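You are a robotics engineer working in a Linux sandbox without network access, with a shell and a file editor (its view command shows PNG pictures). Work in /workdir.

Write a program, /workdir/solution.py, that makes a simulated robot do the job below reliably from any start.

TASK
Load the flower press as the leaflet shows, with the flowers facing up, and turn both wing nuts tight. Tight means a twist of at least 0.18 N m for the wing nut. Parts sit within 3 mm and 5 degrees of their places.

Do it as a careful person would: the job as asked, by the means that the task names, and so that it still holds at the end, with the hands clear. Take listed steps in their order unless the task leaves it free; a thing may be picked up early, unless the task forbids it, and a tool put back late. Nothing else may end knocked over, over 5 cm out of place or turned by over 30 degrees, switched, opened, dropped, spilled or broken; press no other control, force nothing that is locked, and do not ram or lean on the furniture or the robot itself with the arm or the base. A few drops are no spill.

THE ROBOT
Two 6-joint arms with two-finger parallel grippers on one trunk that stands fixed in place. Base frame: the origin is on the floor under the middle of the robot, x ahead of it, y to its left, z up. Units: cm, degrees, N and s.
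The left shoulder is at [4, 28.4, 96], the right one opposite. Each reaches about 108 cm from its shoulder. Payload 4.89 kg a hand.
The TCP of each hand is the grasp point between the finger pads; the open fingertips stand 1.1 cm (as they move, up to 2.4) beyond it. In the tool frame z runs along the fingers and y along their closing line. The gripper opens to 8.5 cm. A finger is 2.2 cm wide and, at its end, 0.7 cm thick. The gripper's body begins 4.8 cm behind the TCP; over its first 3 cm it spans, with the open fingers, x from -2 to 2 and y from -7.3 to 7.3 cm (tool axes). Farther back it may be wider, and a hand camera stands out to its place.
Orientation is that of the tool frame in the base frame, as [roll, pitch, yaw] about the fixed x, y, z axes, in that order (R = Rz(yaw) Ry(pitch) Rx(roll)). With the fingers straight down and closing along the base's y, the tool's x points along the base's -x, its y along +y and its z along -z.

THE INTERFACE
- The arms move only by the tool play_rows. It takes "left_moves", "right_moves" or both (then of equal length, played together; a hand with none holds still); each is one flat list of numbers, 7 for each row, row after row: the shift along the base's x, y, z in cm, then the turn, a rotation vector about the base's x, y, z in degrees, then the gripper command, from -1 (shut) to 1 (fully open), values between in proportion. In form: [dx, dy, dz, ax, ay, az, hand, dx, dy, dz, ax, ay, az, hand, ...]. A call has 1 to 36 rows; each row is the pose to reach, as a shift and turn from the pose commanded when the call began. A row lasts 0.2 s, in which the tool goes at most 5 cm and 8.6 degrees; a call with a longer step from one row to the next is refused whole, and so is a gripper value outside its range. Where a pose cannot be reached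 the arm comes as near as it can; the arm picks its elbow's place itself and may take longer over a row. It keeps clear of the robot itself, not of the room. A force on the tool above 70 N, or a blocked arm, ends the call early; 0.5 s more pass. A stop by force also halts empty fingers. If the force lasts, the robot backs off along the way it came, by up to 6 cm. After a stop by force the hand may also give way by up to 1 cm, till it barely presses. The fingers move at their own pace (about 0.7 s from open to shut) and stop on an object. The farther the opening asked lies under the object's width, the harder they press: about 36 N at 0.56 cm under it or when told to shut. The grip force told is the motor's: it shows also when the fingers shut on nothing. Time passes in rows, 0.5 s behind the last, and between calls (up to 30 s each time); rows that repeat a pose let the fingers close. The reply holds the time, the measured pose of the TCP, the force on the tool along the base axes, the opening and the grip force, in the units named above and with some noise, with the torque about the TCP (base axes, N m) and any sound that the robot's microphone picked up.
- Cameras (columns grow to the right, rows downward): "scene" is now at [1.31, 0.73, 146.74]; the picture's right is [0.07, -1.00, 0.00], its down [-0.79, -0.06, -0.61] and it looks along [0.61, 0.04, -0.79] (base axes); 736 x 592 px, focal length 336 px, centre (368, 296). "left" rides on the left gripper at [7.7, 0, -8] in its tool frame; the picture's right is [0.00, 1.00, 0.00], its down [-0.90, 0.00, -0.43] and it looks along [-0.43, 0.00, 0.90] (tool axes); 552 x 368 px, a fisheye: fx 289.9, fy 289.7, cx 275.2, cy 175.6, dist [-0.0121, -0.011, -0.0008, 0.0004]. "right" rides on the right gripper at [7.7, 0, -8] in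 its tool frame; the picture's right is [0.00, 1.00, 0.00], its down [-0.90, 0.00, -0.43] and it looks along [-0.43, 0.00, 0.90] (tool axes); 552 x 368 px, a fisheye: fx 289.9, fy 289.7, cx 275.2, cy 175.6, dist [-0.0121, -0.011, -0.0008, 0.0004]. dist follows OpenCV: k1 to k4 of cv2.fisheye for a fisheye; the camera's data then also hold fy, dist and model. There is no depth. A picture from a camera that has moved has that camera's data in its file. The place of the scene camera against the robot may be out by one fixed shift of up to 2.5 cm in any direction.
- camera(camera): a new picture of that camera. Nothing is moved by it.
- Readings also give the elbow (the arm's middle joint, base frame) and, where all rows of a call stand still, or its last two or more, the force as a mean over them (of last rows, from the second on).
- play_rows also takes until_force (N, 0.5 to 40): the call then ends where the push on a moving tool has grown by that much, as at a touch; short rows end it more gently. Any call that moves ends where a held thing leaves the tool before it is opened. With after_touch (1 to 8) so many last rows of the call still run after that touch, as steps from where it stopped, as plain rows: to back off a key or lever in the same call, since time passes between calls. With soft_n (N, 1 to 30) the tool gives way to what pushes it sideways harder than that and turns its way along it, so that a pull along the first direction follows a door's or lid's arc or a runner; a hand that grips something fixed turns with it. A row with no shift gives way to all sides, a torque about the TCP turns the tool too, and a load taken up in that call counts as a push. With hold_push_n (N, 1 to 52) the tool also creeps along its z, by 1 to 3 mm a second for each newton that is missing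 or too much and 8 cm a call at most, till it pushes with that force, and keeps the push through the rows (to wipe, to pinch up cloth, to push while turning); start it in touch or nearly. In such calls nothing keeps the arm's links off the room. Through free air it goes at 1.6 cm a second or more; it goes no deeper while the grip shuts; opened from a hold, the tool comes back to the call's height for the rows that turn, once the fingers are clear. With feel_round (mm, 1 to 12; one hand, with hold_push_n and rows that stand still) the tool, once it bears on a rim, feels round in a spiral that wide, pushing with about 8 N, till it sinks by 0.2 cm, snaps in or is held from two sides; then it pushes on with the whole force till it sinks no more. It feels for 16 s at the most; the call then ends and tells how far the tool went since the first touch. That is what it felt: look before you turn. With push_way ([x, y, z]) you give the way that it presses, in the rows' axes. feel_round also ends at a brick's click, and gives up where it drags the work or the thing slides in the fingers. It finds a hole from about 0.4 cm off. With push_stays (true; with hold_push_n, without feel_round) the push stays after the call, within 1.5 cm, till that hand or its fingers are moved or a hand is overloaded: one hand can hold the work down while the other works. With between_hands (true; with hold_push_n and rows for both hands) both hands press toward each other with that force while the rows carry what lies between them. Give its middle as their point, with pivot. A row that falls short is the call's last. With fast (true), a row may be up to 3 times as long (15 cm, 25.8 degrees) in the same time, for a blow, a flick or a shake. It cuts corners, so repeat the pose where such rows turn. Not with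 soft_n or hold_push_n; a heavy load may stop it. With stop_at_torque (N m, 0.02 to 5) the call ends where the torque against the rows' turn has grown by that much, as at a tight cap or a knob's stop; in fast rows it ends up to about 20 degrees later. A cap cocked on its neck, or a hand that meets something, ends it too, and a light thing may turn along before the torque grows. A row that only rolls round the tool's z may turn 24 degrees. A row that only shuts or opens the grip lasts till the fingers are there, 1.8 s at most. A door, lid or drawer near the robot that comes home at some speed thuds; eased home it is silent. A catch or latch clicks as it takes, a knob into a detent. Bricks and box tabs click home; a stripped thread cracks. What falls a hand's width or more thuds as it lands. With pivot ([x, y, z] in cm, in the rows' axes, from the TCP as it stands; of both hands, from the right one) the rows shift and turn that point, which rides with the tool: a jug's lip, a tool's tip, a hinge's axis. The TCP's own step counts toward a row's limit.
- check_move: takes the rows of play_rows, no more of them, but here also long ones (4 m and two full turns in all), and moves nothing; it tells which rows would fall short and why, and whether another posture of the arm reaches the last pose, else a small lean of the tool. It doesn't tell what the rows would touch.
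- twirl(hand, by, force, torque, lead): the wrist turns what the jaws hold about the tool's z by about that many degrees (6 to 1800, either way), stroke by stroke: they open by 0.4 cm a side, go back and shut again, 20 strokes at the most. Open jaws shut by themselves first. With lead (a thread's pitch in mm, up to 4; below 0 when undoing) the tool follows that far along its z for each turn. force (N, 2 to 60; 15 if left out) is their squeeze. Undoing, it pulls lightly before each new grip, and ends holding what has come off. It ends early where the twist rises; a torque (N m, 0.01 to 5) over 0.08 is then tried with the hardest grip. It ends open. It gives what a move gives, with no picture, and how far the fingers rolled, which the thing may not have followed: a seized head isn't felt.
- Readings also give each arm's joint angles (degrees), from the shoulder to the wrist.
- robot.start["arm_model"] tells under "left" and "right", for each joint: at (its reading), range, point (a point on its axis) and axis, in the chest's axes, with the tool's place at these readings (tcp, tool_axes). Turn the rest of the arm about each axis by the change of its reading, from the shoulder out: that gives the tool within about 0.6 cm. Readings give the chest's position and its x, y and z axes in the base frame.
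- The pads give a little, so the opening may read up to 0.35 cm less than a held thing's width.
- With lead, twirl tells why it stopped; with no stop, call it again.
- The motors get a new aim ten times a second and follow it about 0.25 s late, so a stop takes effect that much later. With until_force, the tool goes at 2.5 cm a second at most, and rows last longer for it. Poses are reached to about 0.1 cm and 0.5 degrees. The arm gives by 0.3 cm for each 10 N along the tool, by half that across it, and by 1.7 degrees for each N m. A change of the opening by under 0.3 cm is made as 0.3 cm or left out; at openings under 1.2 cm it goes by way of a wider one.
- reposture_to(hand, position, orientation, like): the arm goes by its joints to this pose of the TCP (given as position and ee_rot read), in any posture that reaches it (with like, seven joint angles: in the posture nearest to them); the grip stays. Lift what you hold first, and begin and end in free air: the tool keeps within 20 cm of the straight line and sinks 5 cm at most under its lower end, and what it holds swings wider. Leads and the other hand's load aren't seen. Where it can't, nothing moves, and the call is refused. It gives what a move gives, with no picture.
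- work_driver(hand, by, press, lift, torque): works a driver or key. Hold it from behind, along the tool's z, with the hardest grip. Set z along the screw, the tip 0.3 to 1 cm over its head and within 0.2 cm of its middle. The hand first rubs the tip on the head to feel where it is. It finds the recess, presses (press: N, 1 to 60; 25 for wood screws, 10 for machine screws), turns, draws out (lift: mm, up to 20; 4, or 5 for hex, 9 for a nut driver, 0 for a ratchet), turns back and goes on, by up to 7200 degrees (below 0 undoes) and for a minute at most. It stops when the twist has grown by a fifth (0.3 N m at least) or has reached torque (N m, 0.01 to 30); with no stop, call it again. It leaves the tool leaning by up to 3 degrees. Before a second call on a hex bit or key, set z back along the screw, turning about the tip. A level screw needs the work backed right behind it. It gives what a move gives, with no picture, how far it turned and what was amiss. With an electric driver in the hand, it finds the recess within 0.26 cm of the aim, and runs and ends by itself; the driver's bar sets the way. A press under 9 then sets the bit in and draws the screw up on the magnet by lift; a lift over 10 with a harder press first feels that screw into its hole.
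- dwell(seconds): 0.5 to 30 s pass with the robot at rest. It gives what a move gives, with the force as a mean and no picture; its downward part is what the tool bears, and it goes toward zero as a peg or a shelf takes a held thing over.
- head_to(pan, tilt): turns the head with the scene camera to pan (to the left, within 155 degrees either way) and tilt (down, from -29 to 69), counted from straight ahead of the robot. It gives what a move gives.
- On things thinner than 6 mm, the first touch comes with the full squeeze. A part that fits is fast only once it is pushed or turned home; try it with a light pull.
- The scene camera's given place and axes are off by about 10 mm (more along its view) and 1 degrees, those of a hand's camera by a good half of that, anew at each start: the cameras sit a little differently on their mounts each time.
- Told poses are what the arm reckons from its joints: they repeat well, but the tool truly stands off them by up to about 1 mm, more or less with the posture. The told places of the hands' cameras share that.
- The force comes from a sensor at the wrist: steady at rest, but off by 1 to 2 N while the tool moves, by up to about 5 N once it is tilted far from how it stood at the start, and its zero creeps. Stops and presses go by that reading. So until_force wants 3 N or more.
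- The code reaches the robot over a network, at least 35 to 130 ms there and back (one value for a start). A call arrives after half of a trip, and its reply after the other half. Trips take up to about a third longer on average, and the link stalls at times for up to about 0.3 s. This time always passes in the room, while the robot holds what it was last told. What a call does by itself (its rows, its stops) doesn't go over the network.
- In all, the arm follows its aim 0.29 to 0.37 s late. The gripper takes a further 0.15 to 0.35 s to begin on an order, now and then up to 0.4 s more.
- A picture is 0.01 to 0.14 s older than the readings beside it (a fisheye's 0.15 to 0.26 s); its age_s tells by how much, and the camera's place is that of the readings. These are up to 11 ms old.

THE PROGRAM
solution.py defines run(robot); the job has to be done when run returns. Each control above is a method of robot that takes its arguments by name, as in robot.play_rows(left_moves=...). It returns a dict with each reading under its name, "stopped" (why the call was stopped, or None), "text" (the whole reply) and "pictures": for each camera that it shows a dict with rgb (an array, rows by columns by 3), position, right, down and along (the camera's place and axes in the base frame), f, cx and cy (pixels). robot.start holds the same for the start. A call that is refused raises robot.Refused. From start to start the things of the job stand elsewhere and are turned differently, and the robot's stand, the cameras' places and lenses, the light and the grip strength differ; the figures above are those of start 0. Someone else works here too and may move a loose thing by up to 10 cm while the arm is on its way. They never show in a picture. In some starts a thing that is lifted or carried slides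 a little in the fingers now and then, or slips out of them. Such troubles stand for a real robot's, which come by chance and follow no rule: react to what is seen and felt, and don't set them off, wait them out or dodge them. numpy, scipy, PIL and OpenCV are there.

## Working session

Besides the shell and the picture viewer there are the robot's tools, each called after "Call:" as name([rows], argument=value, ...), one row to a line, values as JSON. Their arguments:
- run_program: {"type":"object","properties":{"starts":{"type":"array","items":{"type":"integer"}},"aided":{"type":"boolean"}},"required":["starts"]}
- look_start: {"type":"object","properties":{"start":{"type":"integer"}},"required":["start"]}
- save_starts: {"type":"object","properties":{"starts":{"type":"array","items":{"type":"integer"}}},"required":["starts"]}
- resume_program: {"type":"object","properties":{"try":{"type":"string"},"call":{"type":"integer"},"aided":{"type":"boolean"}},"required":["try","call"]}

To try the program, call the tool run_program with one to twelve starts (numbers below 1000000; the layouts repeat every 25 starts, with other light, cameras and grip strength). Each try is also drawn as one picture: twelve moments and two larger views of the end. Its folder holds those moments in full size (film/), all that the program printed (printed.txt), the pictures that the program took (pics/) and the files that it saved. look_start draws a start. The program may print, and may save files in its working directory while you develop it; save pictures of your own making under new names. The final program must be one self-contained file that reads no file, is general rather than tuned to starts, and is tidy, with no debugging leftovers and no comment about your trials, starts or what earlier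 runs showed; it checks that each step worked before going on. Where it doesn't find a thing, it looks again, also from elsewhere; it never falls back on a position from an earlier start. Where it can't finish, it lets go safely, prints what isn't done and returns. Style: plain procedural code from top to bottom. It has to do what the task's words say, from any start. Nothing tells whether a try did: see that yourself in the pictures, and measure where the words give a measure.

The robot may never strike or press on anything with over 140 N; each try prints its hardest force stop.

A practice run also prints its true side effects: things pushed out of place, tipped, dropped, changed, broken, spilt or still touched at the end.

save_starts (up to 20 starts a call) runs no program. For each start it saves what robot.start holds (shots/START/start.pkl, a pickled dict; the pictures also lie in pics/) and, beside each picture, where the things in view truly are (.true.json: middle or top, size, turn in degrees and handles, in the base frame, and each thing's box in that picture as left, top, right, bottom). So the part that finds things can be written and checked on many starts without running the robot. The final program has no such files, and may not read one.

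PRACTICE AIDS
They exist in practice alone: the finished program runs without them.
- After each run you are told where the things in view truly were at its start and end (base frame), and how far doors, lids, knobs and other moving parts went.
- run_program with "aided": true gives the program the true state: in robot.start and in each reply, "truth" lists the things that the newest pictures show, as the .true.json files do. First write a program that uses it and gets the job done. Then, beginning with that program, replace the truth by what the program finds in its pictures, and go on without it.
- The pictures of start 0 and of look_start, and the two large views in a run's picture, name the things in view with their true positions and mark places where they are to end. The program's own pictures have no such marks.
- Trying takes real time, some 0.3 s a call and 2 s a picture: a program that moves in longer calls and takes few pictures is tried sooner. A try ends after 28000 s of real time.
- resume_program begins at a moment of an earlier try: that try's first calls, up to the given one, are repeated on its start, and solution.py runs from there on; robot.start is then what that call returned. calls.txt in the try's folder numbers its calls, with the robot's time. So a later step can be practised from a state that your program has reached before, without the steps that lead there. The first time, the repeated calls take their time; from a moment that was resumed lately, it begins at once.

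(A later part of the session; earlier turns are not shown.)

```bash
cd /workdir && for s in 202 208; do echo == $s; grep -v fit_base runs/037_start$s/printed.txt | cut -c1-210 | tail -n +4; done
```

```text
== 202
[45 p19] sight_card left pink True [46.94, 16.54, 75.9] y-45.06 t0.0 T[46.9, 16.6, 76.2] y-45.0 t0
[51 p19] take left pink w5.4 f32.8 tilt 0 q[15.0, 17.0, 0.0, 127.0, 144.0, 90.0, -30.0]
[53 p20] check_grip pink d[0.04, -0.01, -0.13] [-0.0, -0.6, -0.1] world [80.88, -3.55, 84.21] y-69.13 t0.5 T[80.9, -3.6, 84.4] y-69.0 t0
[58 p21] check_grip pink d[-0.0, 0.0, -0.03] [-0.0, -0.1, -0.0] world [79.21, 0.89, 80.26] y20.70 t0.2 T[79.2, 0.9, 80.4] y21.0 t1
[63 p22] load_layer pink -> True at 187.2
[65 p23] sight_card left plain True [52.85, 22.5, 75.93] y-45.07 t0.0 T[52.9, 22.5, 76.2] y-45.0 t0
[71 p23] take left plain w5.4 f32.9 tilt 0 q[7.0, 20.0, 0.0, 123.0, 143.0, 90.0, -38.0]
[72 p23] DROP plain 0.38 [62.57, 13.53, 82.88] y-87.97 t3.9
Trying again: dropped on purpose
[77 p23] recover recovered
[79 p24] spot_card plain True [62.59, 13.5, 76.48] y-88.21 t0.0 T[62.6, 13.5, 76.7] y-88.0 t0
[81 p25] sight_card left plain True [62.6, 13.49, 76.3] y-88.18 t0.0 T[62.6, 13.5, 76.7] y-88.0 t0
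[91 p25] take left plain w5.4 f36.9 tilt 16 q[9.0, 32.0, 0.0, 105.0, 140.0, 74.0, 101.0]
[93 p26] check_grip plain d[0.01, -0.02, -0.05] [0.0, 0.7, -0.1] world [77.47, 5.23, 84.39] y-69.38 t15.4 T[77.5, 5.1, 84.7] y-69.0 t16
[98 p27] check_grip plain d[0.05, 0.02, -0.19] [0.0, -1.0, -0.1] world [79.17, 0.84, 80.45] y20.98 t0.9 T[79.2, 0.8, 80.5] y21.0 t1
[103 p28] load_layer plain -> True at 269.3
[107 p29] sight_card right blue True [90.35, -14.95, 75.97] y-45.15 t0.0 T[90.4, -15.0, 76.2] y-45.0 t0
[114 p29] take right blue w5.4 f32.7 tilt 0 q[10.0, 66.0, 0.0, 37.0, 103.0, 90.0, 54.0]
[116 p30] check_grip blue d[0.03, 0.01, -0.16] [0.0, -1.2, 0.2] world [80.86, -3.55, 84.28] y-69.39 t1.2 T[80.9, -3.6, 84.4] y-69.0 t0
[120 p31] check_grip blue d[0.04, 0.02, -0.08] [-0.0, 0.4, -0.0] world [79.16, 0.88, 80.38] y20.44 t0.7 T[79.3, 0.9, 80.4] y21.0 t1
[125 p32] load_layer blue -> True at 317.1
[128 p33] sight_card left plain True [41.01, 10.63, 75.86] y-45.09 t0.0 T[41.0, 10.6, 76.2] y-45.0 t0
[134 p33] take left plain w5.4 f33.2 tilt 0 q[25.0, 16.0, 0.0, 129.0, 145.0, 90.0, -20.0]
[136 p34] check_grip plain d[-0.0, -0.02, -0.16] [-0.0, -0.9, 0.1] world [80.74, -3.52, 84.29] y-69.41 t1.1 T[80.7, -3.5, 84.5] y-69.0 t1
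[140 p35] check_grip plain d[0.01, 0.02, -0.01] [-0.0, 0.2, -0.1] world [79.19, 0.92, 80.35] y20.56 t0.1 T[79.2, 0.9, 80.5] y21.0 t1
[145 p36] load_layer plain -> True at 361.7
[147 p37] sight_card left yellow True [58.79, 28.42, 75.95] y-45.05 t0.0 T[58.8, 28.4, 76.3] y-45.0 t0
[153 p37] take left yellow w5.4 f33.1 tilt 0 q[-1.0, 23.0, 0.0, 117.0, 141.0, 90.0, -46.0]
[154 p37] DROP yellow 0.73 [73.29, 7.53, 86.39] y-96.74 t1.0
Trying again: dropped on purpose
[159 p37] recover recovered
[161 p38] spot_card yellow True [73.27, 7.48, 77.02] y-96.94 t11.2 T[73.2, 7.6, 77.4] y-97.0 t13
[163 p39] sight_card left yellow True [73.28, 7.51, 77.09] y-97.18 t12.9 T[73.2, 7.6, 77.4] y-97.0 t13
[170 p39] take left yellow w5.4 f36.9 tilt 28 q[8.0, 43.0, 0.0, 88.0, 138.0, 63.0, 93.0]
[172 p40] check_grip yellow d[-0.03, -0.03, 0.06] [0.0, 0.6, -0.1] world [77.53, 5.22, 84.29] y-69.41 t15.1 T[77.5, 5.1, 84.6] y-69.0 t16
[177 p41] check_grip yellow d[0.04, 0.02, -0.11] [0.0, -0.6, -0.1] world [79.2, 0.85, 80.4] y20.79 t0.8 T[79.2, 0.8, 80.6] y21.0 t1
[182 p42] load_layer yellow -> True at 439.3
[184 p43] spot_card plain True [96.4, -9.12, 76.05] y-45.03 t0.0 T[96.3, -9.0, 76.3] y-45.0 t0
[184 p43] sight_card left plain False [96.4, -9.12, 76.05] y-45.03 t0.0 T[96.3, -9.0, 76.3] y-45.0 t0
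[184 p43] load_layer plain -> False at 444.8
[186 p44] sight_card left plain True [96.41, -9.11, 75.99] y-45.02 t0.0 T[96.3, -9.0, 76.3] y-45.0 t0
[193 p44] take left plain w5.4 f37.6 tilt 20 q[18.0, 73.0, 0.0, 29.0, 120.0, 81.0, 154.0]
[199 p44] load_layer plain -> False at 483.0
[202 p45] sight_card left plain True [47.01, 16.5, 75.92] y135.26 t0.0 T[47.0, 16.5, 76.2] y135.0 t0
[208 p45] take left plain w5.4 f32.6 tilt 0 q[16.0, 19.0, 0.0, 124.0, 143.0, 90.0, 152.0]
[210 p46] check_grip plain d[-0.02, -0.06, -0.11] [0.0, -0.6, 0.3] world [77.54, 5.43, 84.15] y110.29 t0.7 T[77.5, 5.4, 84.3] y111.0 t0
[215 p47] check_grip plain d[0.0, 0.03, -0.03] [-0.0, 0.2, -0.3] world [79.16, 0.93, 80.26] y20.97 t0.4 T[79.2, 0.9, 80.4] y21.0 t1
[220 p48] load_layer plain -> True at 525.5
[223 p49] sight_card right plate True [84.4, -20.87, 76.04] y-45.18 t0.0 T[84.4, -20.9, 76.6] y-45.0 t0
[229 p49] take right plate w5.4 f41.3 tilt 0 q[6.0, 53.0, 0.0, 62.0, 114.0, 90.0, 51.0]
[231 p50] check_grip plate d[0.01, -0.0, 0.07] [-0.0, 0.3, 0.2] world [80.91, -3.61, 83.22] y-69.31 t0.6 T[80.9, -3.7, 83.8] y-69.0 t1
[235 p51] check_grip plate d[-0.03, 0.09, -0.33] [-0.0, -0.7, -0.1] world [79.15, 0.98, 80.56] y20.72 t0.5 T[79.2, 0.9, 80.9] y21.0 t0
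[240 p52] load_layer plate -> True at 568.2
[242 p53] find_small [('washer', [81.6, -29.4, 75.6]), ('washer', [76.0, -23.7, 75.5]), ('nut', [65.1, -5.1, 74.7]), ('nut', [62.2, 5.7, 74.7])]
[246 p55] sight_washer right True [75.99, -23.65, 75.83] y0.00 t0.0 T[76.0, -23.7, 75.9] y-45.0 t0
[252 p55] take right washer w2.04 f36.9 tilt 35 q[7.0, 66.0, 0.0, 34.0, 66.0, 98.0, -13.0]
[254 p56] check_grip washer d[0.01, -0.02, 0.01] [0.0, 0.0, 0.0] world [77.53, 5.28, 83.54] y110.49 t35.0 T[77.5, 5.2, 83.5] y39.0 t35
[260 p56] thread_washer done T[71.7, -2.0, 80.5] y43.0 t0
[264 p58] sight_washer right True [71.64, -1.98, 80.42] y0.00 t0.0 T[71.7, -2.0, 80.5] y43.0 t0
[264 p58] fit_washer -1 -> True at 615.6
[264 p58] find_small [('washer', [81.6, -29.4, 75.6]), ('nut', [65.1, -5.1, 74.7]), ('nut', [62.2, 5.7, 74.7])]
[268 p60] sight_washer right True [81.64, -29.3, 75.86] y0.00 t0.0 T[81.7, -29.3, 75.9] y-45.0 t0
[277 p60] take right washer w2.04 f36.7 tilt 35 q[-10.0, 55.0, 0.0, 59.0, 93.0, 61.0, 52.0]
[279 p61] check_grip washer d[-0.21, 0.02, 0.21] [-0.0, 0.0, -0.0] world [80.94, -3.74, 83.41] y-69.43 t34.5 T[80.9, -3.6, 83.6] y-42.0 t35
[287 p62] check_grip washer d[0.01, -0.03, 0.01] [0.0, 0.0, 0.0] world [77.51, 5.48, 83.45] y110.23 t34.9 T[77.6, 5.3, 83.6] y138.0 t35
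[294 p62] thread_washer done T[86.7, 3.7, 80.5] y164.0 t0
[298 p64] sight_washer right True [86.77, 3.72, 80.53] y0.00 t0.0 T[86.7, 3.7, 80.5] y164.0 t0
[298 p64] fit_washer 1 -> True at 686.4
[298 p64] find_small [('nut', [65.1, -5.1, 74.7]), ('nut', [62.2, 5.7, 74.7])]
[305 p67] nut_pose [65.78, -5.03, 75.69] y-59.91 t89.4 mid[64.96, -5.5, 75.68] roll -17 q0.97 T[65.0, -5.5, 75.7] y-59.0 t90
[305 p67] plan_standing 0.9 right goal [64.41, -11.9, 75.22] y0.00 t22.0
[311 p67] take right nut w0.96 f30.7 tilt 20 q[17.0, 34.0, 0.0, 106.0, 157.0, 78.0, 18.0]
[316 p67] start_nut -1 -> False at 730.1
[316 p67] find_small [('nut', [62.2, 5.7, 74.7]), ('nut', [64.4, -11.9, 74.9])]
[323 p70] nut_pose [64.39, -11.73, 75.01] y1.15 t0.0 mid[64.39, -11.73, 75.95] roll 0 q0.96 T[64.4, -11.7, 75.9] y1.0 t0
[323 p70] plan_threading (np.float64(0.36448135433395284), 'right', 22.5)
[329 p70] take right nut w1.41 f31.6 tilt 0 q[16.0, 36.0, 0.0, 95.0, 131.0, 90.0, -8.0]
[331 p71] nut_in_hand q0.93
[331 p71] check_grip nut d[-0.08, -0.0, 0.0] [-0.0, -0.0, 0.0] world [77.78, 4.46, 83.03] y88.30 t0.2 T[77.8, 4.4, 84.0] y88.0 t1
[334 p71] upward_force 0.4 z84.40 nut [71.71, -1.97, 81.72] y82.80 t0.1
[340 p71] upward_force -2.6 z83.95 nut [71.67, -1.98, 81.27] y-102.30 t0.3
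[343 p71] start_nut -1 -> True at 789.7
Stopped: end of test. Not done: starting a nut, running a nut down, starting a nut, running a nut down, tightening a nut, tightening a nut, tightening a nut.
[344 p71] real time 1427 cpu 69
== 208
[45 p19] sight_card left pink True [46.92, 16.46, 76.01] y-45.56 t0.0 T[47.0, 16.5, 76.2] y-45.0 t0
[51 p19] take left pink w5.4 f23.1 tilt 0 q[15.0, 17.0, 0.0, 127.0, 144.0, 90.0, -30.0]
[52 p19] DROP pink 0.36 [56.71, 12.41, 84.84] y-8.22 t3.5
Trying again: dropped on purpose
[57 p19] recover recovered
[59 p20] spot_card pink True [56.64, 12.42, 76.46] y-9.46 t4.2 T[56.7, 12.5, 76.7] y-9.0 t3
[63 p21] sight_card right pink True [56.83, 12.49, 76.48] y-9.03 t3.3 T[56.7, 12.5, 76.7] y-9.0 t3
[69 p21] take right pink w5.4 f22.8 tilt 13 q[32.0, 51.0, 0.0, 63.0, 105.0, 81.0, -140.0]
[72 p22] check_grip pink d[-0.06, 0.01, -0.08] [0.0, -0.0, 0.2] world [67.23, -0.78, 83.19] y44.85 t16.1 T[67.1, -0.7, 83.3] y45.0 t16
[76 p23] check_grip pink d[0.02, -0.02, -0.0] [0.0, 0.1, 0.1] world [72.24, 4.22, 80.29] y134.95 t0.1 T[72.2, 4.3, 80.4] y135.0 t0
[81 p24] load_layer pink -> True at 241.2
[84 p25] sight_card left plain True [52.9, 22.41, 76.01] y-45.62 t0.0 T[52.9, 22.5, 76.2] y-45.0 t0
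[92 p25] take left plain w5.4 f23.5 tilt 0 q[7.0, 20.0, 0.0, 123.0, 143.0, 90.0, -39.0]
[93 p25] DROP plain 0.95 [71.75, 4.47, 86.62] y-53.37 t5.6
Trying again: dropped on purpose
[98 p25] recover recovered
[100 p26] spot_card plain True [71.62, 4.54, 81.33] y-54.91 t0.0 T[71.7, 4.6, 81.5] y-54.0 t0
[102 p27] sight_card left plain True [71.68, 4.53, 81.32] y-54.82 t0.0 T[71.7, 4.6, 81.5] y-54.0 t0
[108 p27] take left plain w5.4 f22.7 tilt 16 q[22.0, 51.0, 0.0, 56.0, 93.0, 99.0, -32.0]
[110 p28] check_grip plain d[0.02, 0.01, 0.02] [-0.0, 0.2, 0.1] world [69.04, 0.9, 84.36] y-135.27 t15.5 T[69.1, 1.1, 84.6] y-135.0 t16
[115 p29] check_grip plain d[0.02, 0.02, -0.11] [-0.0, -1.3, -0.0] world [72.2, 4.13, 80.39] y134.49 t1.1 T[72.2, 4.2, 80.5] y135.0 t1
[120 p30] load_layer plain -> True at 327.5
[123 p31] sight_card right blue True [90.45, -15.11, 76.16] y-45.28 t0.0 T[90.4, -15.0, 76.2] y-45.0 t0
[129 p31] take right blue w5.4 f23.5 tilt 0 q[10.0, 66.0, 0.0, 36.0, 102.0, 90.0, 55.0]
[131 p32] check_grip blue d[0.02, 0.01, -0.0] [-0.0, -0.4, 0.0] world [75.55, 7.49, 84.16] y44.29 t0.4 T[75.5, 7.6, 84.3] y45.0 t0
[135 p33] check_grip blue d[-0.01, 0.0, 0.0] [-0.0, 0.2, -0.0] world [72.21, 4.19, 80.32] y134.79 t0.3 T[72.1, 4.3, 80.4] y135.0 t1
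[140 p34] load_layer blue -> True at 371.4
[144 p35] sight_card left plain True [40.99, 10.55, 75.95] y-45.56 t0.0 T[41.0, 10.6, 76.2] y-45.0 t0
[150 p35] take left plain w5.4 f23.3 tilt 0 q[25.0, 16.0, 0.0, 129.0, 144.0, 90.0, -21.0]
[152 p36] check_grip plain d[-0.01, 0.0, -0.04] [-0.0, -0.5, 0.1] world [68.85, 0.85, 84.16] y-135.50 t0.4 T[68.9, 1.0, 84.3] y-135.0 t0
[158 p37] check_grip plain d[-0.03, 0.0, -0.04] [-0.0, 0.2, 0.0] world [72.1, 4.12, 80.36] y134.68 t0.3 T[72.2, 4.2, 80.5] y135.0 t0
[163 p38] load_layer plain -> True at 422.3
[166 p39] sight_card left yellow True [58.83, 28.32, 76.06] y-45.54 t0.0 T[58.8, 28.4, 76.3] y-45.0 t0
[175 p39] take left yellow w5.4 f23.2 tilt 0 q[-0.0, 23.0, 0.0, 116.0, 139.0, 90.0, -46.0]
[176 p39] DROP yellow 0.76 [69.9, 10.26, 84.47] y11.87 t4.8
Trying again: dropped on purpose
[181 p39] recover recovered
[183 p40] spot_card yellow True [69.8, 10.33, 79.41] y11.89 t27.7 T[69.9, 10.4, 79.7] y12.0 t28
[185 p41] sight_card left yellow True [69.82, 10.31, 79.58] y11.92 t28.2 T[69.9, 10.4, 79.7] y12.0 t28
[191 p41] take left yellow w5.4 f23.5 tilt 12 q[14.0, 42.0, 0.0, 73.0, 104.0, 85.0, 26.0]
[193 p42] check_grip yellow d[-0.01, -0.02, -0.04] [0.1, -0.6, 0.1] world [75.54, 7.5, 83.92] y44.51 t15.6 T[75.6, 7.7, 84.1] y45.0 t16
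[197 p43] check_grip yellow d[-0.03, 0.0, 0.0] [0.0, 0.1, -0.0] world [72.01, 4.17, 80.32] y134.32 t0.2 T[72.1, 4.2, 80.5] y135.0 t1
[202 p44] load_layer yellow -> True at 497.8
[205 p45] sight_card left plain True [96.29, -9.32, 76.03] y-45.50 t0.0 T[96.3, -9.1, 76.3] y-45.0 t0
[211 p45] take left plain w5.43 f23.4 tilt 20 q[18.0, 73.0, 0.0, 29.0, 120.0, 81.0, -26.0]
[218 p45] load_layer plain -> False at 535.1
[220 p46] sight_card left plain True [46.93, 16.37, 75.99] y134.78 t0.0 T[46.9, 16.5, 76.2] y135.0 t0
[226 p46] take left plain w5.4 f23.0 tilt 0 q[16.0, 19.0, 0.0, 124.0, 143.0, 90.0, 152.0]
[229 p47] check_grip plain d[-0.02, -0.01, -0.04] [0.0, -0.3, 0.2] world [68.65, 0.83, 84.16] y-135.42 t0.2 T[68.7, 0.9, 84.3] y-135.0 t0
[234 p48] check_grip plain d[-0.01, 0.02, -0.02] [0.0, 0.2, 0.0] world [72.14, 4.11, 80.36] y134.55 t0.2 T[72.2, 4.2, 80.5] y135.0 t0
[239 p49] load_layer plain -> True at 580.4
[242 p50] sight_card right plate True [84.51, -21.02, 76.13] y-45.30 t0.0 T[84.4, -20.9, 76.6] y-45.0 t0
[248 p50] take right plate w5.4 f23.8 tilt 0 q[6.0, 53.0, 0.0, 61.0, 114.0, 90.0, 51.0]
[249 p50] DROP plate 0.52 [78.72, -7.12, 83.76] y21.09 t3.2
Trying again: dropped on purpose
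[254 p50] recover recovered
[256 p51] spot_card plate True [78.8, -7.25, 75.86] y20.88 t19.4 T[78.8, -7.4, 76.5] y21.0 t20
[258 p52] sight_card right plate True [78.82, -7.24, 75.96] y21.21 t20.4 T[78.8, -7.4, 76.5] y21.0 t20
[264 p52] take right plate w5.4 f24.0 tilt 20 q[9.0, 48.0, 0.0, 72.0, 116.0, 70.0, -13.0]
[266 p53] check_grip plate d[-0.02, -0.01, -0.09] [-0.0, 0.1, 0.1] world [77.24, 9.3, 83.25] y44.26 t0.2 T[77.1, 9.4, 83.8] y44.0 t1
[270 p54] check_grip plate d[-0.22, 0.02, 0.01] [0.0, -0.2, -0.0] world [72.08, 4.26, 80.29] y134.98 t0.0 T[72.1, 4.2, 80.8] y135.0 t0
[275 p55] load_layer plate -> True at 655.9
[278 p56] find_small [('washer', [81.8, -29.7, 75.6]), ('washer', [76.1, -23.9, 75.6]), ('nut', [66.5, -5.2, 74.8]), ('nut', [64.0, 1.0, 74.8])]
[283 p58] sight_washer right True [76.08, -23.81, 75.91] y0.00 t0.0 T[76.0, -23.7, 75.9] y-45.0 t0
[292 p58] take right washer w2.05 f24.1 tilt 35 q[7.0, 66.0, 0.0, 35.0, 66.0, 98.0, -12.0]
[293 p58] DROP washer 0.18 [75.25, -19.02, 81.88] y33.93 t3.4
Trying again: dropped on purpose
[298 p58] recover recovered
[300 p59] find_small [('washer', [81.8, -29.7, 75.6]), ('nut', [66.5, -5.2, 74.8]), ('nut', [64.0, 1.0, 74.8]), ('washer', [75.2, -19.1, 75.4])]
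[304 p61] sight_washer right True [75.21, -19.06, 75.16] y0.00 t0.0 T[75.1, -19.0, 75.1] y-34.0 t0
Trying again: the fingers did not get hold of the washer
[316 p61] recover recovered
[316 p61] find_small [('washer', [81.8, -29.7, 75.6]), ('nut', [66.5, -5.2, 74.8]), ('nut', [64.0, 1.0, 74.8]), ('washer', [75.2, -19.1, 75.2])]
[320 p63] sight_washer right True [74.8, -18.97, 75.01] y0.00 t0.0 T[74.7, -18.8, 75.1] y-36.0 t0
Trying again: the fingers did not get hold of the washer
[328 p63] recover recovered
[328 p63] find_small [('washer', [81.8, -29.7, 75.6]), ('nut', [66.5, -5.2, 74.8]), ('nut', [64.0, 1.0, 74.8]), ('washer', [74.8, -19.0, 75.0])]
[332 p65] sight_washer right True [74.8, -18.96, 75.08] y0.00 t0.0 T[74.7, -18.9, 75.1] y-37.0 t0
[340 p65] take right washer w2.0 f23.5 tilt 45 q[-5.0, 50.0, 0.0, 73.0, 99.0, 51.0, 54.0]
[341 p65] STOP stopped in row 6 (right hand): the held thing left the tool; the commanded pose is now the measured one
Trying again: stopped in row 6 (right hand): the held thing left the tool; the commanded pose is now the measured one
[344 p65] recover recovered
[346 p66] find_small [('washer', [81.8, -29.7, 75.6]), ('nut', [66.5, -5.2, 74.8]), ('nut', [64.0, 1.0, 74.8]), ('washer', [73.0, -14.2, 75.4])]
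[350 p68] sight_washer right True [73.06, -14.18, 75.12] y0.00 t0.0 T[73.0, -14.1, 75.1] y164.0 t180
Trying again: the fingers did not get hold of the washer
[358 p68] recover recovered
[358 p68] find_small [('washer', [81.8, -29.7, 75.6]), ('nut', [66.5, -5.2, 74.8]), ('nut', [64.0, 1.0, 74.8]), ('washer', [73.1, -14.2, 75.1])]
[362 p70] sight_washer right True [72.99, -14.17, 75.12] y0.00 t0.0 T[72.9, -14.1, 75.1] y167.0 t180
Trying again: the fingers did not get hold of the washer
[372 p70] recover recovered
[372 p70] find_small [('washer', [81.8, -29.7, 75.6]), ('nut', [66.5, -5.2, 74.8]), ('nut', [64.0, 1.0, 74.8]), ('washer', [73.0, -14.2, 75.1])]
[376 p72] sight_washer right True [73.0, -14.18, 75.13] y0.00 t0.0 T[72.9, -14.1, 75.1] y168.0 t180
Trying again: the fingers did not get hold of the washer
[386 p72] recover recovered
[386 p72] find_small [('washer', [81.8, -29.7, 75.6]), ('nut', [66.5, -5.2, 74.8]), ('nut', [64.0, 1.0, 74.8]), ('washer', [73.0, -14.2, 75.1])]
[390 p74] sight_washer right True [73.02, -14.18, 75.17] y0.00 t0.0 T[72.9, -14.1, 75.1] y170.0 t180
[397 p74] take right washer w2.05 f23.7 tilt 45 q[22.0, 47.0, 0.0, 101.0, 183.0, 120.0, -145.0]
[400 p75] check_grip washer d[0.02, -0.0, 0.02] [0.0, -0.0, 0.0] world [68.84, 0.79, 83.4] y-134.60 t44.8 T[68.8, 0.9, 83.3] y-109.0 t135
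[405 p75] thread_washer done T[77.8, -1.4, 80.5] y-124.0 t180
[410 p77] sight_washer right True [77.92, -1.47, 80.57] y0.00 t0.0 T[77.8, -1.4, 80.5] y-124.0 t180
[410 p77] fit_washer -1 -> True at 952.4
[410 p77] find_small [('washer', [81.8, -29.7, 75.6]), ('nut', [66.5, -5.2, 74.8]), ('nut', [64.0, 1.0, 74.8])]
[414 p79] sight_washer right True [81.74, -29.45, 75.95] y0.00 t0.0 T[81.7, -29.3, 75.9] y-45.0 t0
[420 p79] take right washer w2.05 f23.5 tilt 35 q[-10.0, 55.0, 0.0, 59.0, 93.0, 61.0, 52.0]
[421 p79] DROP washer 0.28 [78.72, -19.87, 84.4] y-41.78 t3.8
[422 p79] NOTE heard: thud
Trying again: dropped on purpose
[426 p79] recover recovered
[428 p80] find_small [('nut', [66.5, -5.2, 74.8]), ('nut', [64.0, 1.0, 74.8]), ('washer', [78.6, -19.8, 75.5])]
[432 p82] sight_washer right False [78.59, -19.84, 75.46] y0.00 t0.0 T[71.1, -14.5, 75.1] y-19.0 t0
[432 p82] fit_washer 1 -> False at 995.5
[434 p83] find_small [('nut', [66.5, -5.2, 74.8]), ('nut', [64.0, 1.0, 74.8]), ('washer', [71.3, -14.5, 75.5])]
[438 p85] sight_washer right True [71.21, -14.51, 75.15] y0.00 t0.0 T[71.1, -14.5, 75.1] y-19.0 t0
Trying again: the fingers did not get hold of the washer
[449 p85] recover recovered
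[449 p85] find_small [('nut', [66.5, -5.2, 74.8]), ('nut', [64.0, 1.0, 74.8]), ('washer', [71.2, -14.5, 75.1])]
[453 p87] sight_washer right True [69.75, -14.23, 75.07] y0.00 t0.0 T[69.6, -14.2, 75.1] y-4.0 t0
[461 p87] STOP stopped in row 4 (right hand): the held thing left the tool; the commanded pose is now the measured one
Trying again: stopped in row 4 (right hand): the held thing left the tool; the commanded pose is now the measured one
[464 p87] recover recovered
[464 p87] find_small [('nut', [66.5, -5.2, 74.8]), ('nut', [64.0, 1.0, 74.8]), ('washer', [69.8, -14.2, 75.1])]
[468 p89] sight_washer right True [69.71, -14.39, 75.11] y0.00 t0.0 T[69.6, -14.3, 75.1] y-2.0 t0
[474 p89] STOP stopped in row 3 (right hand): the held thing left the tool; the commanded pose is now the measured one
Trying again: stopped in row 3 (right hand): the held thing left the tool; the commanded pose is now the measured one
[477 p89] recover recovered
[477 p89] find_small [('nut', [66.5, -5.2, 74.8]), ('nut', [64.0, 1.0, 74.8]), ('washer', [69.7, -14.4, 75.1])]
[482 p91] sight_washer right True [69.61, -14.46, 75.12] y0.00 t0.0 T[69.5, -14.4, 75.1] y-4.0 t0
[491 p91] take left washer w2.05 f23.4 tilt 45 q[20.0, 59.0, 0.0, 62.0, 118.0, 45.0, 85.0]
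[493 p92] check_grip washer d[-0.04, -0.03, -0.04] [-0.0, -0.0, -0.0] world [75.73, 7.57, 83.5] y44.80 t44.9 T[75.7, 7.7, 83.4] y-27.0 t45
[500 p93] check_grip washer d[0.06, 0.02, 0.06] [0.0, -0.0, 0.0] world [68.72, 0.78, 83.4] y-135.40 t44.9 T[68.8, 0.9, 83.4] y153.0 t45
[506 p93] thread_washer done T[66.5, 9.9, 80.5] y159.0 t0
[511 p95] sight_washer left True [66.46, 9.77, 80.4] y0.00 t0.0 T[66.5, 9.9, 80.5] y159.0 t0
[511 p95] fit_washer 1 -> True at 1164.0
[511 p95] find_small [('nut', [66.5, -5.2, 74.8]), ('nut', [64.0, 1.0, 74.8])]
[519 p98] nut_pose [64.48, 0.58, 75.64] y-105.96 t86.7 mid[63.57, 0.82, 75.7] roll -18 q0.94 T[63.6, 0.9, 75.7] y-106.0 t90
[519 p98] plan_standing 0.5 left goal [58.27, -1.18, 75.29] y0.00 t22.0
[527 p98] take left nut w0.97 f16.4 tilt 17 q[28.0, 38.0, 0.0, 97.0, 147.0, 102.0, -18.0]
[533 p98] start_nut -1 -> False at 1213.3
[533 p98] find_small [('nut', [66.5, -5.2, 74.8]), ('nut', [58.3, -1.2, 75.0])]
[541 p101] nut_pose [58.15, -0.95, 75.03] y1.66 t0.0 mid[58.15, -0.95, 75.97] roll 0 q0.94 T[58.2, -0.9, 75.9] y3.0 t0
[541 p101] plan_threading (np.float64(0.36442858172181725), 'left', -22.5)
[547 p101] take left nut w1.4 f15.4 tilt 0 q[28.0, 38.0, 0.0, 92.0, 129.0, 90.0, 7.0]
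[549 p102] nut_in_hand q0.94
[549 p102] check_grip nut d[-0.0, -0.0, 0.0] [0.0, 0.0, 0.0] world [74.77, 6.81, 83.07] y67.00 t0.1 T[74.8, 6.9, 84.0] y68.0 t0
[553 p102] upward_force -0.4 z84.50 nut [77.68, -1.56, 81.77] y87.30 t0.2
[559 p102] upward_force -3.3 z83.98 nut [77.68, -1.59, 81.25] y-97.20 t0.1
[562 p102] start_nut -1 -> True at 1275.1
Stopped: end of test. Not done: starting a nut, running a nut down, starting a nut, running a nut down, tightening a nut, tightening a nut, tightening a nut.
[564 p102] real time 2270 cpu 92
```

```bash
cd /workdir && sed -n '305,341p;351,397p;440,491p' runs/037_start208/trace.txt | grep take | cut -d' ' -f1,4- | sed 's/fit_washer\///; s/right_moves/R/; s/left_moves/L/' | cut -c1-200; cat x_flat.py
```

```text
305 take [('R', 10)] [75.51, -18.22, 80.38] [-179.8, -44.9, -113.3] [-0.5, 0.4, -0.6] [-0.07, -0.01, 0.04] 3.16 0.0 
306 take [('R', 3)] [75.5, -18.21, 78.86] [-180.0, -45.1, -113.2] [-0.4, 0.4, -0.5] [-0.09, -0.01, 0.04] 3.16 0.0 
307 take [('R', 3)] [75.61, -18.21, 78.85] [-180.0, -45.0, -113.2] [-0.8, 0.5, -1.0] [-0.14, -0.03, 0.08] 3.16 0.1 
308 take [('R', 14), ('until_force', 4)] [75.59, -18.2, 77.48] [-179.9, -45.1, -113.2] [-0.6, 0.7, 0.3] [-0.13, 0.02, 0.06] 3.16 0.2 stopped in row 12 (right hand): the force on the tool change
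309 take [('R', 3)] [75.59, -18.21, 77.48] [180.0, -45.1, -113.2] [-0.6, 0.7, -0.2] [-0.1, 0.0, 0.07] 3.16 0.1 
310 take [('R', 3)] [75.6, -18.19, 77.57] [-180.0, -45.1, -112.7] [-0.5, 0.6, -0.7] [-0.12, 0.0, 0.06] 3.16 0.0 
311 take [('R', 3)] [75.49, -18.3, 77.59] [179.7, -44.6, -113.0] [-0.3, 0.5, -0.8] [-0.11, 0.04, 0.03] 3.16 0.0 
312 take [('R', 3)] [75.59, -18.2, 77.59] [180.0, -45.0, -113.2] [-0.2, 0.2, -0.7] [-0.06, 0.03, 0.02] 3.16 0.0 
313 take [('R', 4)] [75.68, -18.15, 77.69] [-179.7, -45.1, -112.8] [1.1, 0.2, 3.2] [-0.14, 0.03, 0.03] 1.19 0.1 
321 take [('R', 24)] [75.69, -19.31, 80.23] [-179.7, -44.9, 157.0] [-0.8, -1.4, 0.3] [0.18, -0.08, -0.22] 3.21 0.1 
322 take [('R', 3)] [75.7, -19.32, 78.7] [-179.7, -44.9, 157.0] [-1.4, -1.3, 0.2] [0.19, -0.14, -0.23] 3.21 0.1 
323 take [('R', 14), ('until_force', 4)] [75.73, -19.31, 77.46] [-179.7, -44.9, 157.0] [-1.0, -1.3, 1.0] [0.19, -0.09, -0.17] 3.21 0.2 stopped in row 11 (right hand): the force on the tool change
324 take [('R', 3)] [75.62, -19.32, 77.59] [179.7, -45.1, 157.4] [-0.7, -1.7, 0.0] [0.22, -0.05, -0.21] 3.21 0.1 
325 take [('R', 4)] [75.64, -19.33, 77.7] [179.6, -45.1, 156.9] [-0.5, -1.0, 3.7] [0.17, -0.05, -0.18] 1.27 0.1 
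333 take [('R', 13)] [75.11, -19.87, 80.27] [179.5, -45.1, 112.1] [0.2, -1.7, 0.7] [0.14, -0.04, -0.09] 3.21 0.2 
334 take [('R', 3)] [75.07, -19.84, 78.75] [179.5, -45.1, 112.1] [-0.3, -1.8, 1.3] [0.09, -0.11, -0.12] 3.21 0.1 
335 take [('R', 3)] [75.16, -19.85, 78.74] [-179.8, -45.2, 112.2] [0.1, -1.7, 1.1] [0.09, -0.05, -0.08] 3.21 0.1 
336 take [('R', 3)] [75.16, -19.75, 78.75] [-179.8, -45.2, 111.7] [0.4, -2.1, 1.0] [0.15, -0.02, -0.08] 3.21 0.1 
337 take [('R', 14), ('until_force', 4)] [75.15, -19.76, 77.47] [-179.8, -45.3, 111.7] [0.0, -1.5, 2.0] [0.08, -0.05, -0.08] 3.21 0.2 stopped in row 12 (right hand): the force on the tool change
338 take [('R', 3)] [75.14, -19.85, 77.49] [179.7, -44.6, 112.0] [0.3, -1.7, 1.2] [0.09, -0.04, -0.07] 3.21 0.0 
339 take [('R', 4)] [75.16, -19.84, 77.57] [179.7, -44.7, 112.0] [-0.5, -1.4, 3.5] [0.12, -0.02, -0.08] 2.0 23.6 
340 take [('R', 3)] [75.11, -19.85, 80.51] [179.8, -44.6, 112.0] [0.3, -1.7, 0.9] [0.11, 0.0, -0.07] 2.0 23.5 
351 take [('R', 10)] [73.91, -14.54, 80.29] [179.9, -44.8, 157.1] [-1.0, -1.4, 0.0] [0.17, -0.1, -0.23] 3.16 0.1 
352 take [('R', 3)] [73.88, -14.54, 78.76] [179.9, -44.8, 157.1] [-0.9, -1.3, 0.2] [0.17, -0.12, -0.21] 3.16 0.0 
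353 take [('R', 14), ('until_force', 4)] [73.92, -14.54, 77.47] [179.9, -44.8, 157.1] [-0.8, -2.0, 1.2] [0.23, -0.1, -0.24] 3.16 0.0 stopped in row 12 (right hand): the force on the tool change
354 take [('R', 3)] [73.92, -14.56, 77.57] [-179.8, -45.2, 156.9] [-1.2, -1.1, 0.2] [0.16, -0.12, -0.19] 3.16 0.0 
355 take [('R', 4)] [73.96, -14.54, 77.71] [-179.9, -45.2, 157.0] [-0.5, -1.1, 3.3] [0.19, -0.04, -0.2] 1.24 0.1 
363 take [('R', 13)] [73.35, -14.99, 80.31] [-179.8, -45.3, 111.8] [0.1, -1.7, 1.2] [0.1, -0.06, -0.1] 3.24 0.1 
364 take [('R', 3)] [73.36, -15.0, 78.81] [-179.8, -45.3, 111.8] [-0.1, -1.9, 1.1] [0.11, -0.09, -0.11] 3.24 0.1 
365 take [('R', 14), ('until_force', 4)] [73.3, -15.0, 77.46] [-179.8, -45.3, 111.8] [0.0, -1.5, 1.6] [0.06, -0.03, -0.08] 3.24 0.1 stopped in row 12 (right hand): the force on the tool change
366 take [('R', 3)] [73.41, -14.98, 77.6] [179.8, -44.6, 112.1] [0.1, -1.2, 1.0] [0.05, -0.03, -0.11] 3.24 0.1 
367 take [('R', 3)] [73.29, -15.1, 77.48] [-179.8, -45.3, 111.8] [0.0, -1.4, 1.0] [0.07, -0.07, -0.1] 3.24 0.1 
368 take [('R', 3)] [73.29, -14.99, 77.48] [-179.8, -45.3, 111.8] [-0.3, -1.5, 1.6] [0.1, -0.09, -0.11] 3.24 0.0 
369 take [('R', 4)] [73.34, -15.03, 77.71] [179.9, -44.8, 112.0] [-0.9, -1.8, 6.0] [0.14, -0.05, -0.12] 1.19 0.1 
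377 take [('R', 19)] [72.67, -15.04, 80.32] [179.7, -45.0, 67.4] [1.3, -1.5, 1.8] [-0.05, 0.16, 0.16] 3.16 0.0 
378 take [('R', 3)] [72.67, -15.03, 78.77] [179.7, -45.0, 67.4] [1.5, -1.1, 1.7] [-0.05, 0.18, 0.15] 3.16 0.1 
379 take [('R', 14), ('until_force', 4)] [72.64, -15.03, 77.47] [179.7, -45.0, 67.4] [1.0, -1.5, 2.7] [-0.04, 0.13, 0.13] 3.16 0.0 stopped in row 12 (right hand): the force on the tool change
380 take [('R', 3)] [72.63, -15.03, 77.59] [-179.6, -44.8, 66.4] [1.1, -1.4, 1.3] [0.01, 0.12, 0.15] 3.16 0.1 
381 take [('R', 3)] [72.64, -15.03, 77.49] [179.7, -45.0, 66.9] [1.3, -1.6, 1.7] [-0.03, 0.14, 0.16] 3.16 0.0 
382 take [('R', 3)] [72.65, -15.05, 77.6] [179.7, -45.0, 67.4] [1.0, -1.7, 1.4] [0.03, 0.08, 0.13] 3.16 0.1 
383 take [('R', 4)] [72.64, -15.04, 77.74] [179.7, -45.1, 67.4] [0.7, -1.2, 4.5] [0.04, 0.13, 0.16] 1.27 0.4 
391 take [('R', 24)] [72.52, -14.09, 80.64] [-152.0, 1.4, -115.8] [0.9, 0.5, 0.3] [-0.09, 0.09, -0.07] 3.16 0.0 
392 take [('R', 17)] [72.21, -13.86, 80.36] [-179.8, -44.8, -23.1] [1.5, 0.1, 0.6] [-0.03, 0.15, -0.06] 3.16 0.2 
393 take [('R', 3)] [72.21, -13.84, 78.86] [-179.7, -44.8, -23.1] [1.4, 0.1, 0.8] [-0.04, 0.19, -0.06] 3.16 0.1 
394 take [('R', 14), ('until_force', 4)] [72.2, -13.81, 77.51] [-179.7, -44.9, -23.2] [1.6, -0.1, 1.6] [0.0, 0.16, -0.06] 3.16 0.1 stopped in row 12 (right hand): the force on the tool change
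395 take [('R', 3)] [72.18, -13.8, 77.58] [179.6, -45.1, -22.7] [1.3, 0.4, 0.6] [-0.05, 0.15, -0.09] 3.16 0.1 
396 take [('R', 4)] [72.18, -13.8, 77.59] [179.6, -45.1, -22.7] [1.6, 0.5, 1.0] [-0.06, 0.19, -0.12] 2.05 23.6 
397 take [('R', 3)] [72.13, -13.8, 80.58] [179.6, -45.1, -22.7] [1.3, 0.4, 0.3] [-0.07, 0.11, -0.08] 2.05 23.7 
440 take [('R', 3)] [72.08, -14.87, 78.82] [179.8, -45.2, 157.3] [-0.7, -1.5, -0.1] [0.18, -0.07, -0.2] 3.16 0.0 
441 take [('R', 14), ('until_force', 4)] [72.07, -14.84, 77.46] [179.8, -45.2, 157.4] [-1.1, -1.3, 0.5] [0.19, -0.09, -0.21] 3.21 0.1 stopped in row 11 (right hand): the force on the tool change
442 take [('R', 3)] [72.06, -14.84, 77.56] [-179.6, -45.0, 156.4] [-1.0, -1.5, -0.2] [0.2, -0.09, -0.22] 3.16 0.2 
443 take [('R', 3)] [72.09, -14.85, 77.45] [179.8, -45.2, 157.4] [-0.8, -1.3, 0.1] [0.18, -0.11, -0.22] 3.16 0.1 
444 take [('R', 3)] [72.06, -14.97, 77.54] [-179.9, -44.6, 156.7] [-1.1, -1.5, 0.2] [0.18, -0.13, -0.23] 3.16 0.0 
445 take [('R', 3)] [72.05, -14.87, 77.54] [179.7, -45.3, 156.9] [-0.9, -1.5, -0.5] [0.22, -0.05, -0.24] 3.16 0.1 
446 take [('R', 4)] [72.02, -14.88, 77.53] [179.8, -45.3, 156.9] [-0.7, -1.4, -0.1] [0.2, -0.06, -0.21] 1.24 0.1 
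454 take [('R', 13)] [70.56, -14.57, 80.3] [179.9, -45.0, 157.0] [-0.9, -1.2, -0.1] [0.19, -0.08, -0.21] 3.16 0.0 
455 take [('R', 3)] [70.54, -14.55, 78.8] [179.9, -44.9, 157.0] [-1.0, -1.4, 0.4] [0.18, -0.14, -0.23] 3.16 0.0 
456 take [('R', 14), ('until_force', 4)] [70.54, -14.56, 77.46] [179.9, -45.0, 157.0] [-0.5, -1.0, 0.6] [0.13, -0.08, -0.14] 3.16 0.1 stopped in row 12 (right hand): the force on the tool change
457 take [('R', 3)] [70.68, -14.68, 77.57] [179.9, -44.9, 157.0] [-1.1, -0.9, -0.6] [0.16, -0.07, -0.17] 3.16 0.1 
458 take [('R', 3)] [70.53, -14.56, 77.56] [179.9, -44.9, 157.0] [-0.7, -1.4, -0.6] [0.21, -0.03, -0.2] 3.16 0.1 
459 take [('R', 3)] [70.55, -14.55, 77.46] [179.9, -44.9, 157.0] [-1.0, -1.5, 0.2] [0.19, -0.09, -0.21] 3.16 0.1 
460 take [('R', 3)] [70.64, -14.55, 77.57] [-179.8, -45.4, 156.7] [-0.9, -1.3, -0.5] [0.2, -0.06, -0.21] 3.16 0.1 
461 take [('R', 4)] [70.66, -14.64, 77.71] [-179.8, -45.3, 156.8] [-0.7, -1.2, 0.0] [0.18, -0.01, -0.18] 1.27 0.0 stopped in row 4 (right hand): the held thing left the tool;
469 take [('R', 13)] [70.1, -15.21, 80.25] [-180.0, -45.1, 111.8] [0.0, -1.4, 0.5] [0.11, -0.06, -0.12] 3.16 0.0 
470 take [('R', 3)] [70.09, -15.21, 78.76] [-180.0, -45.1, 111.8] [0.2, -1.5, 1.4] [0.04, -0.07, -0.08] 3.16 0.1 
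471 take [('R', 14), ('until_force', 4)] [70.12, -15.2, 77.47] [-180.0, -45.1, 111.9] [0.1, -2.1, 1.2] [0.16, -0.04, -0.08] 3.16 0.0 stopped in row 12 (right hand): the force on the tool change
472 take [('R', 3)] [69.99, -15.2, 77.48] [180.0, -45.1, 111.8] [0.2, -1.8, 0.6] [0.16, -0.04, -0.09] 3.16 0.1 
473 take [('R', 3)] [70.02, -15.29, 77.56] [180.0, -45.1, 111.8] [0.4, -1.6, 0.7] [0.13, 0.0, -0.07] 3.16 0.1 
474 take [('R', 4)] [70.06, -15.32, 77.69] [-180.0, -45.0, 112.0] [0.4, -1.6, 3.2] [0.17, -0.07, -0.12] 1.27 0.3 stopped in row 3 (right hand): the held thing left the tool;
483 take [('R', 21)] [49.0, -54.08, 109.79] [-180.0, 0.3, 178.7] [0.0, 0.8, -0.8] [-0.11, -0.01, -0.02] 8.48 0.1 
484 take [('R', 8)] [44.0, -63.98, 115.95] [-179.9, -0.2, 140.1] [-0.1, 0.6, -0.4] [-0.07, -0.03, -0.02] 8.48 0.0 
485 take [('L', 27)] [69.96, -13.63, 80.36] [179.8, -44.9, -112.7] [-1.1, 0.4, -0.3] [-0.14, -0.02, 0.12] 3.21 0.1 
486 take [('L', 3)] [70.02, -13.62, 78.78] [179.8, -44.8, -112.7] [-0.8, 0.6, -0.4] [-0.16, 0.0, 0.11] 3.21 0.1 
487 take [('L', 14), ('until_force', 4)] [70.02, -13.61, 77.46] [179.8, -44.9, -112.8] [-1.3, 0.9, 0.5] [-0.19, 0.0, 0.11] 3.21 0.1 stopped in row 12 (left hand): the force on the tool changed
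488 take [('L', 3)] [69.91, -13.62, 77.57] [179.8, -44.8, -112.7] [-0.9, 0.4, -0.9] [-0.2, 0.02, 0.09] 3.21 0.0 
489 take [('L', 3)] [69.99, -13.59, 77.55] [-179.3, -45.1, -113.4] [-1.0, 0.3, -1.1] [-0.2, 0.02, 0.1] 3.21 0.1 
490 take [('L', 4)] [70.0, -13.59, 77.56] [-179.3, -45.1, -113.9] [-1.1, 0.7, -0.4] [-0.19, 0.01, 0.12] 2.05 24.3 
491 take [('L', 3)] [69.99, -13.58, 80.56] [-179.6, -45.2, -113.6] [-0.6, 0.3, -1.0] [-0.18, 0.06, 0.05] 2.05 23.4 
def tr(name): return [t for t in D.truth if t['name']==name]
def _run(robot):
    begin(robot); D.truth=robot.start['truth']; h='right'; mode=MODES[min(MODES,key=lambda k:norm(np.array(k)-robot.start['pictures']['scene']['position']))]
    pl=tr('press plate')[0]; W.board=level((*pl['centre'][:2],75),pl['yaw'])@shift((-26.5,4.1,0))
    b=tr('press base')[0]; W.base=level((*b['centre'][:2],75),b['yaw'])
    W.loose=[SimpleNamespace(kind='nut',pose=shift(np.array(t['centre'])-Z*.8)) for t in tr('wing nut')]+[SimpleNamespace(kind='plate',pose=W.board@shift((26.5,-4.1,1)))]; fixed=list(W.loose); survey_obstacles()
    def probe(pose,depth=1.0):
        settle(h,shift(Z*.5)@pose); t=move(h,shift(-Z*depth)@pose,step=0.06,until_force=4); p=measured(h); move(h,shift(Z*.5)@pose); return p,t
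    def touch(p,width):
        g=level((*p[:2],75),0)@down(0)@shift(-Z*tip(width)); travel(h,shift(Z*1.5)@g,width)
        z=probe(g)[0][2,3]-tip(opening(h)); log('touch',width,round(z,3)); lift(h,2); return z
    spot=carried(W.board,(14,-11,0)); z0=touch(spot,2.2); by=yaw_of(W.board)
    def now(name,c): return min(tr(name),key=lambda t:norm(np.array(t['centre'])-c))
    def attempt(g,ask,spread,name,c):
        travel(h,shift(Z*2.5)@g,spread); settle(h,shift(Z*.3)@g); settle(h,g); z=measured(h)[2,3]; f0=W.reply[h+'_force'][2]; set_opening(h,ask)
        m=f"tilt {tilt_of(g):.0f} dz {z-g[2,3]:.2f} ask {ask} -> w{opening(h)} f{W.reply[h+'_gripper_force']} rise {measured(h)[2,3]-z:.2f} F{f0} {W.reply[h+'_force'][2]}"
        try:
            lift(h,0.8); look(h); t=now(name,c); log(m,'| lifted',opening(h),W.reply[h+'_gripper_force'],t['centre'],t['tilt'],t['yaw']); move(h,shift(Z*.05)@g)
        except Trouble as e: log(m,e)
        with suppress(Trouble): set_opening(h,spread+.3)
        lift(h,2); look(h)
        return np.array(now(name,c)['centre'])
    if mode==7:
        edge=W.board@shift((26.5,-4.1,2.2)); yaw=cheapest((strain_at(h,edge@down(a))+wrist_cost(h,edge@down(a)),a) for a in (0,180))[1]
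        travel(h,shift(Z*5)@edge@down(yaw),6.6); w=opening(h)
        for d in np.arange(-.2,.75,.1):
            g=edge@shift(Y*(w/2-2.7+d))@down(yaw)@shift(-Z*tip(w)); p,t=probe(g,.8); look(h) if d>.65 else 0
            log(f"overlap {d:.1f} touch {t} tips {p[2,3]-tip(w)-z0-2.2:.2f} side {(inv(g)@p)[1,3]:.2f} {now('press plate',place(edge))['centre']}")
    if mode<2:
        w=SimpleNamespace(kind='washer',pose=level(carried(W.board,(22.5,-12,.8)),by+90+22.5),lost=False)
        take(h,w,w.pose@washer_grip(0),3.2,2.05)
        set_down(h,level(spot,0)); W.loose=list(fixed); survey_obstacles(); look(h); c=np.array(now('washer',spot)['centre']); log(now('washer',spot))
        for tilt,ask,fwd in (((45,1.4,0),(45,1.9,0),(55,1.4,0),(55,1.9,0),(30,1.9,0)),((65,1.4,0),(65,1.9,0),(75,1.4,0),(75,1.9,0),(60,1.4,.3)))[mode]:
            y0=now('washer',c)['yaw']+22.5
            def pose(yaw): return level((*c[:2],z0+.03),yaw)@shift(X*fwd)@down(0,-tilt)@shift((1.1,0,-tip(2.05)))
            cost,yaw=cheapest((strain_at(h,pose(y),3),y) for y in y0+np.arange(0,360,45)); log(tilt,cost,yaw)
            if np.isfinite(cost):
                g=pose(yaw); travel(h,shift(Z*2.5)@g,2.05); p,t=probe(shift(-2.5*g[:3,2]*(1,1,0))@g); dz=p[2,3]-g[2,3]; log('floor',t,round(dz,2)); lift(h,1.5)
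                c=attempt(shift(Z*(dz+.03))@g,ask,2.8,'washer',c)
    if mode==2:
        card=SimpleNamespace(kind='blue',pose=W.board@shift((26.5,4.3,1)),lost=False)
        take(h,card,card.pose@card_grip(card,180),7.2,5.4); goal=W.board@level((11.7,-6,0),-90)
        set_down(h,goal); W.loose=list(fixed); survey_obstacles(); yaw=swing_and_yaw(W.aim[h])[1]; look(h); c=np.array(now('blue flower blotter',place(goal))['centre']); log(c)
        for tilt,ask in ((20,4.6),(35,4.6),(0.1,4.6),(0.2,4.6),(0.15,5.15)):
            def pose(yaw,t): return level((*c[:2],z0+(.03 if tilt>1 else tilt)),yaw)@down(0,t)@shift((-1.1*np.sign(t),0,-tip(5.4)))
            y0=now('blue flower blotter',c)['yaw']
            cost,g=cheapest((strain_at(h,pose(y,t),3),pose(y,t)) for y in (y0,y0+180) for t in (tilt,-tilt)); log(tilt,cost)
            if np.isfinite(cost): c=attempt(g,ask,6.0,'blue flower blotter',c)
MODES={(289.9, 289.9): 2}
MODES={(1.3, 0.7, 146.7): 0, (2.1, 0.1, 147.7): 1, (1.3, 1.7, 146.8): 2}
```

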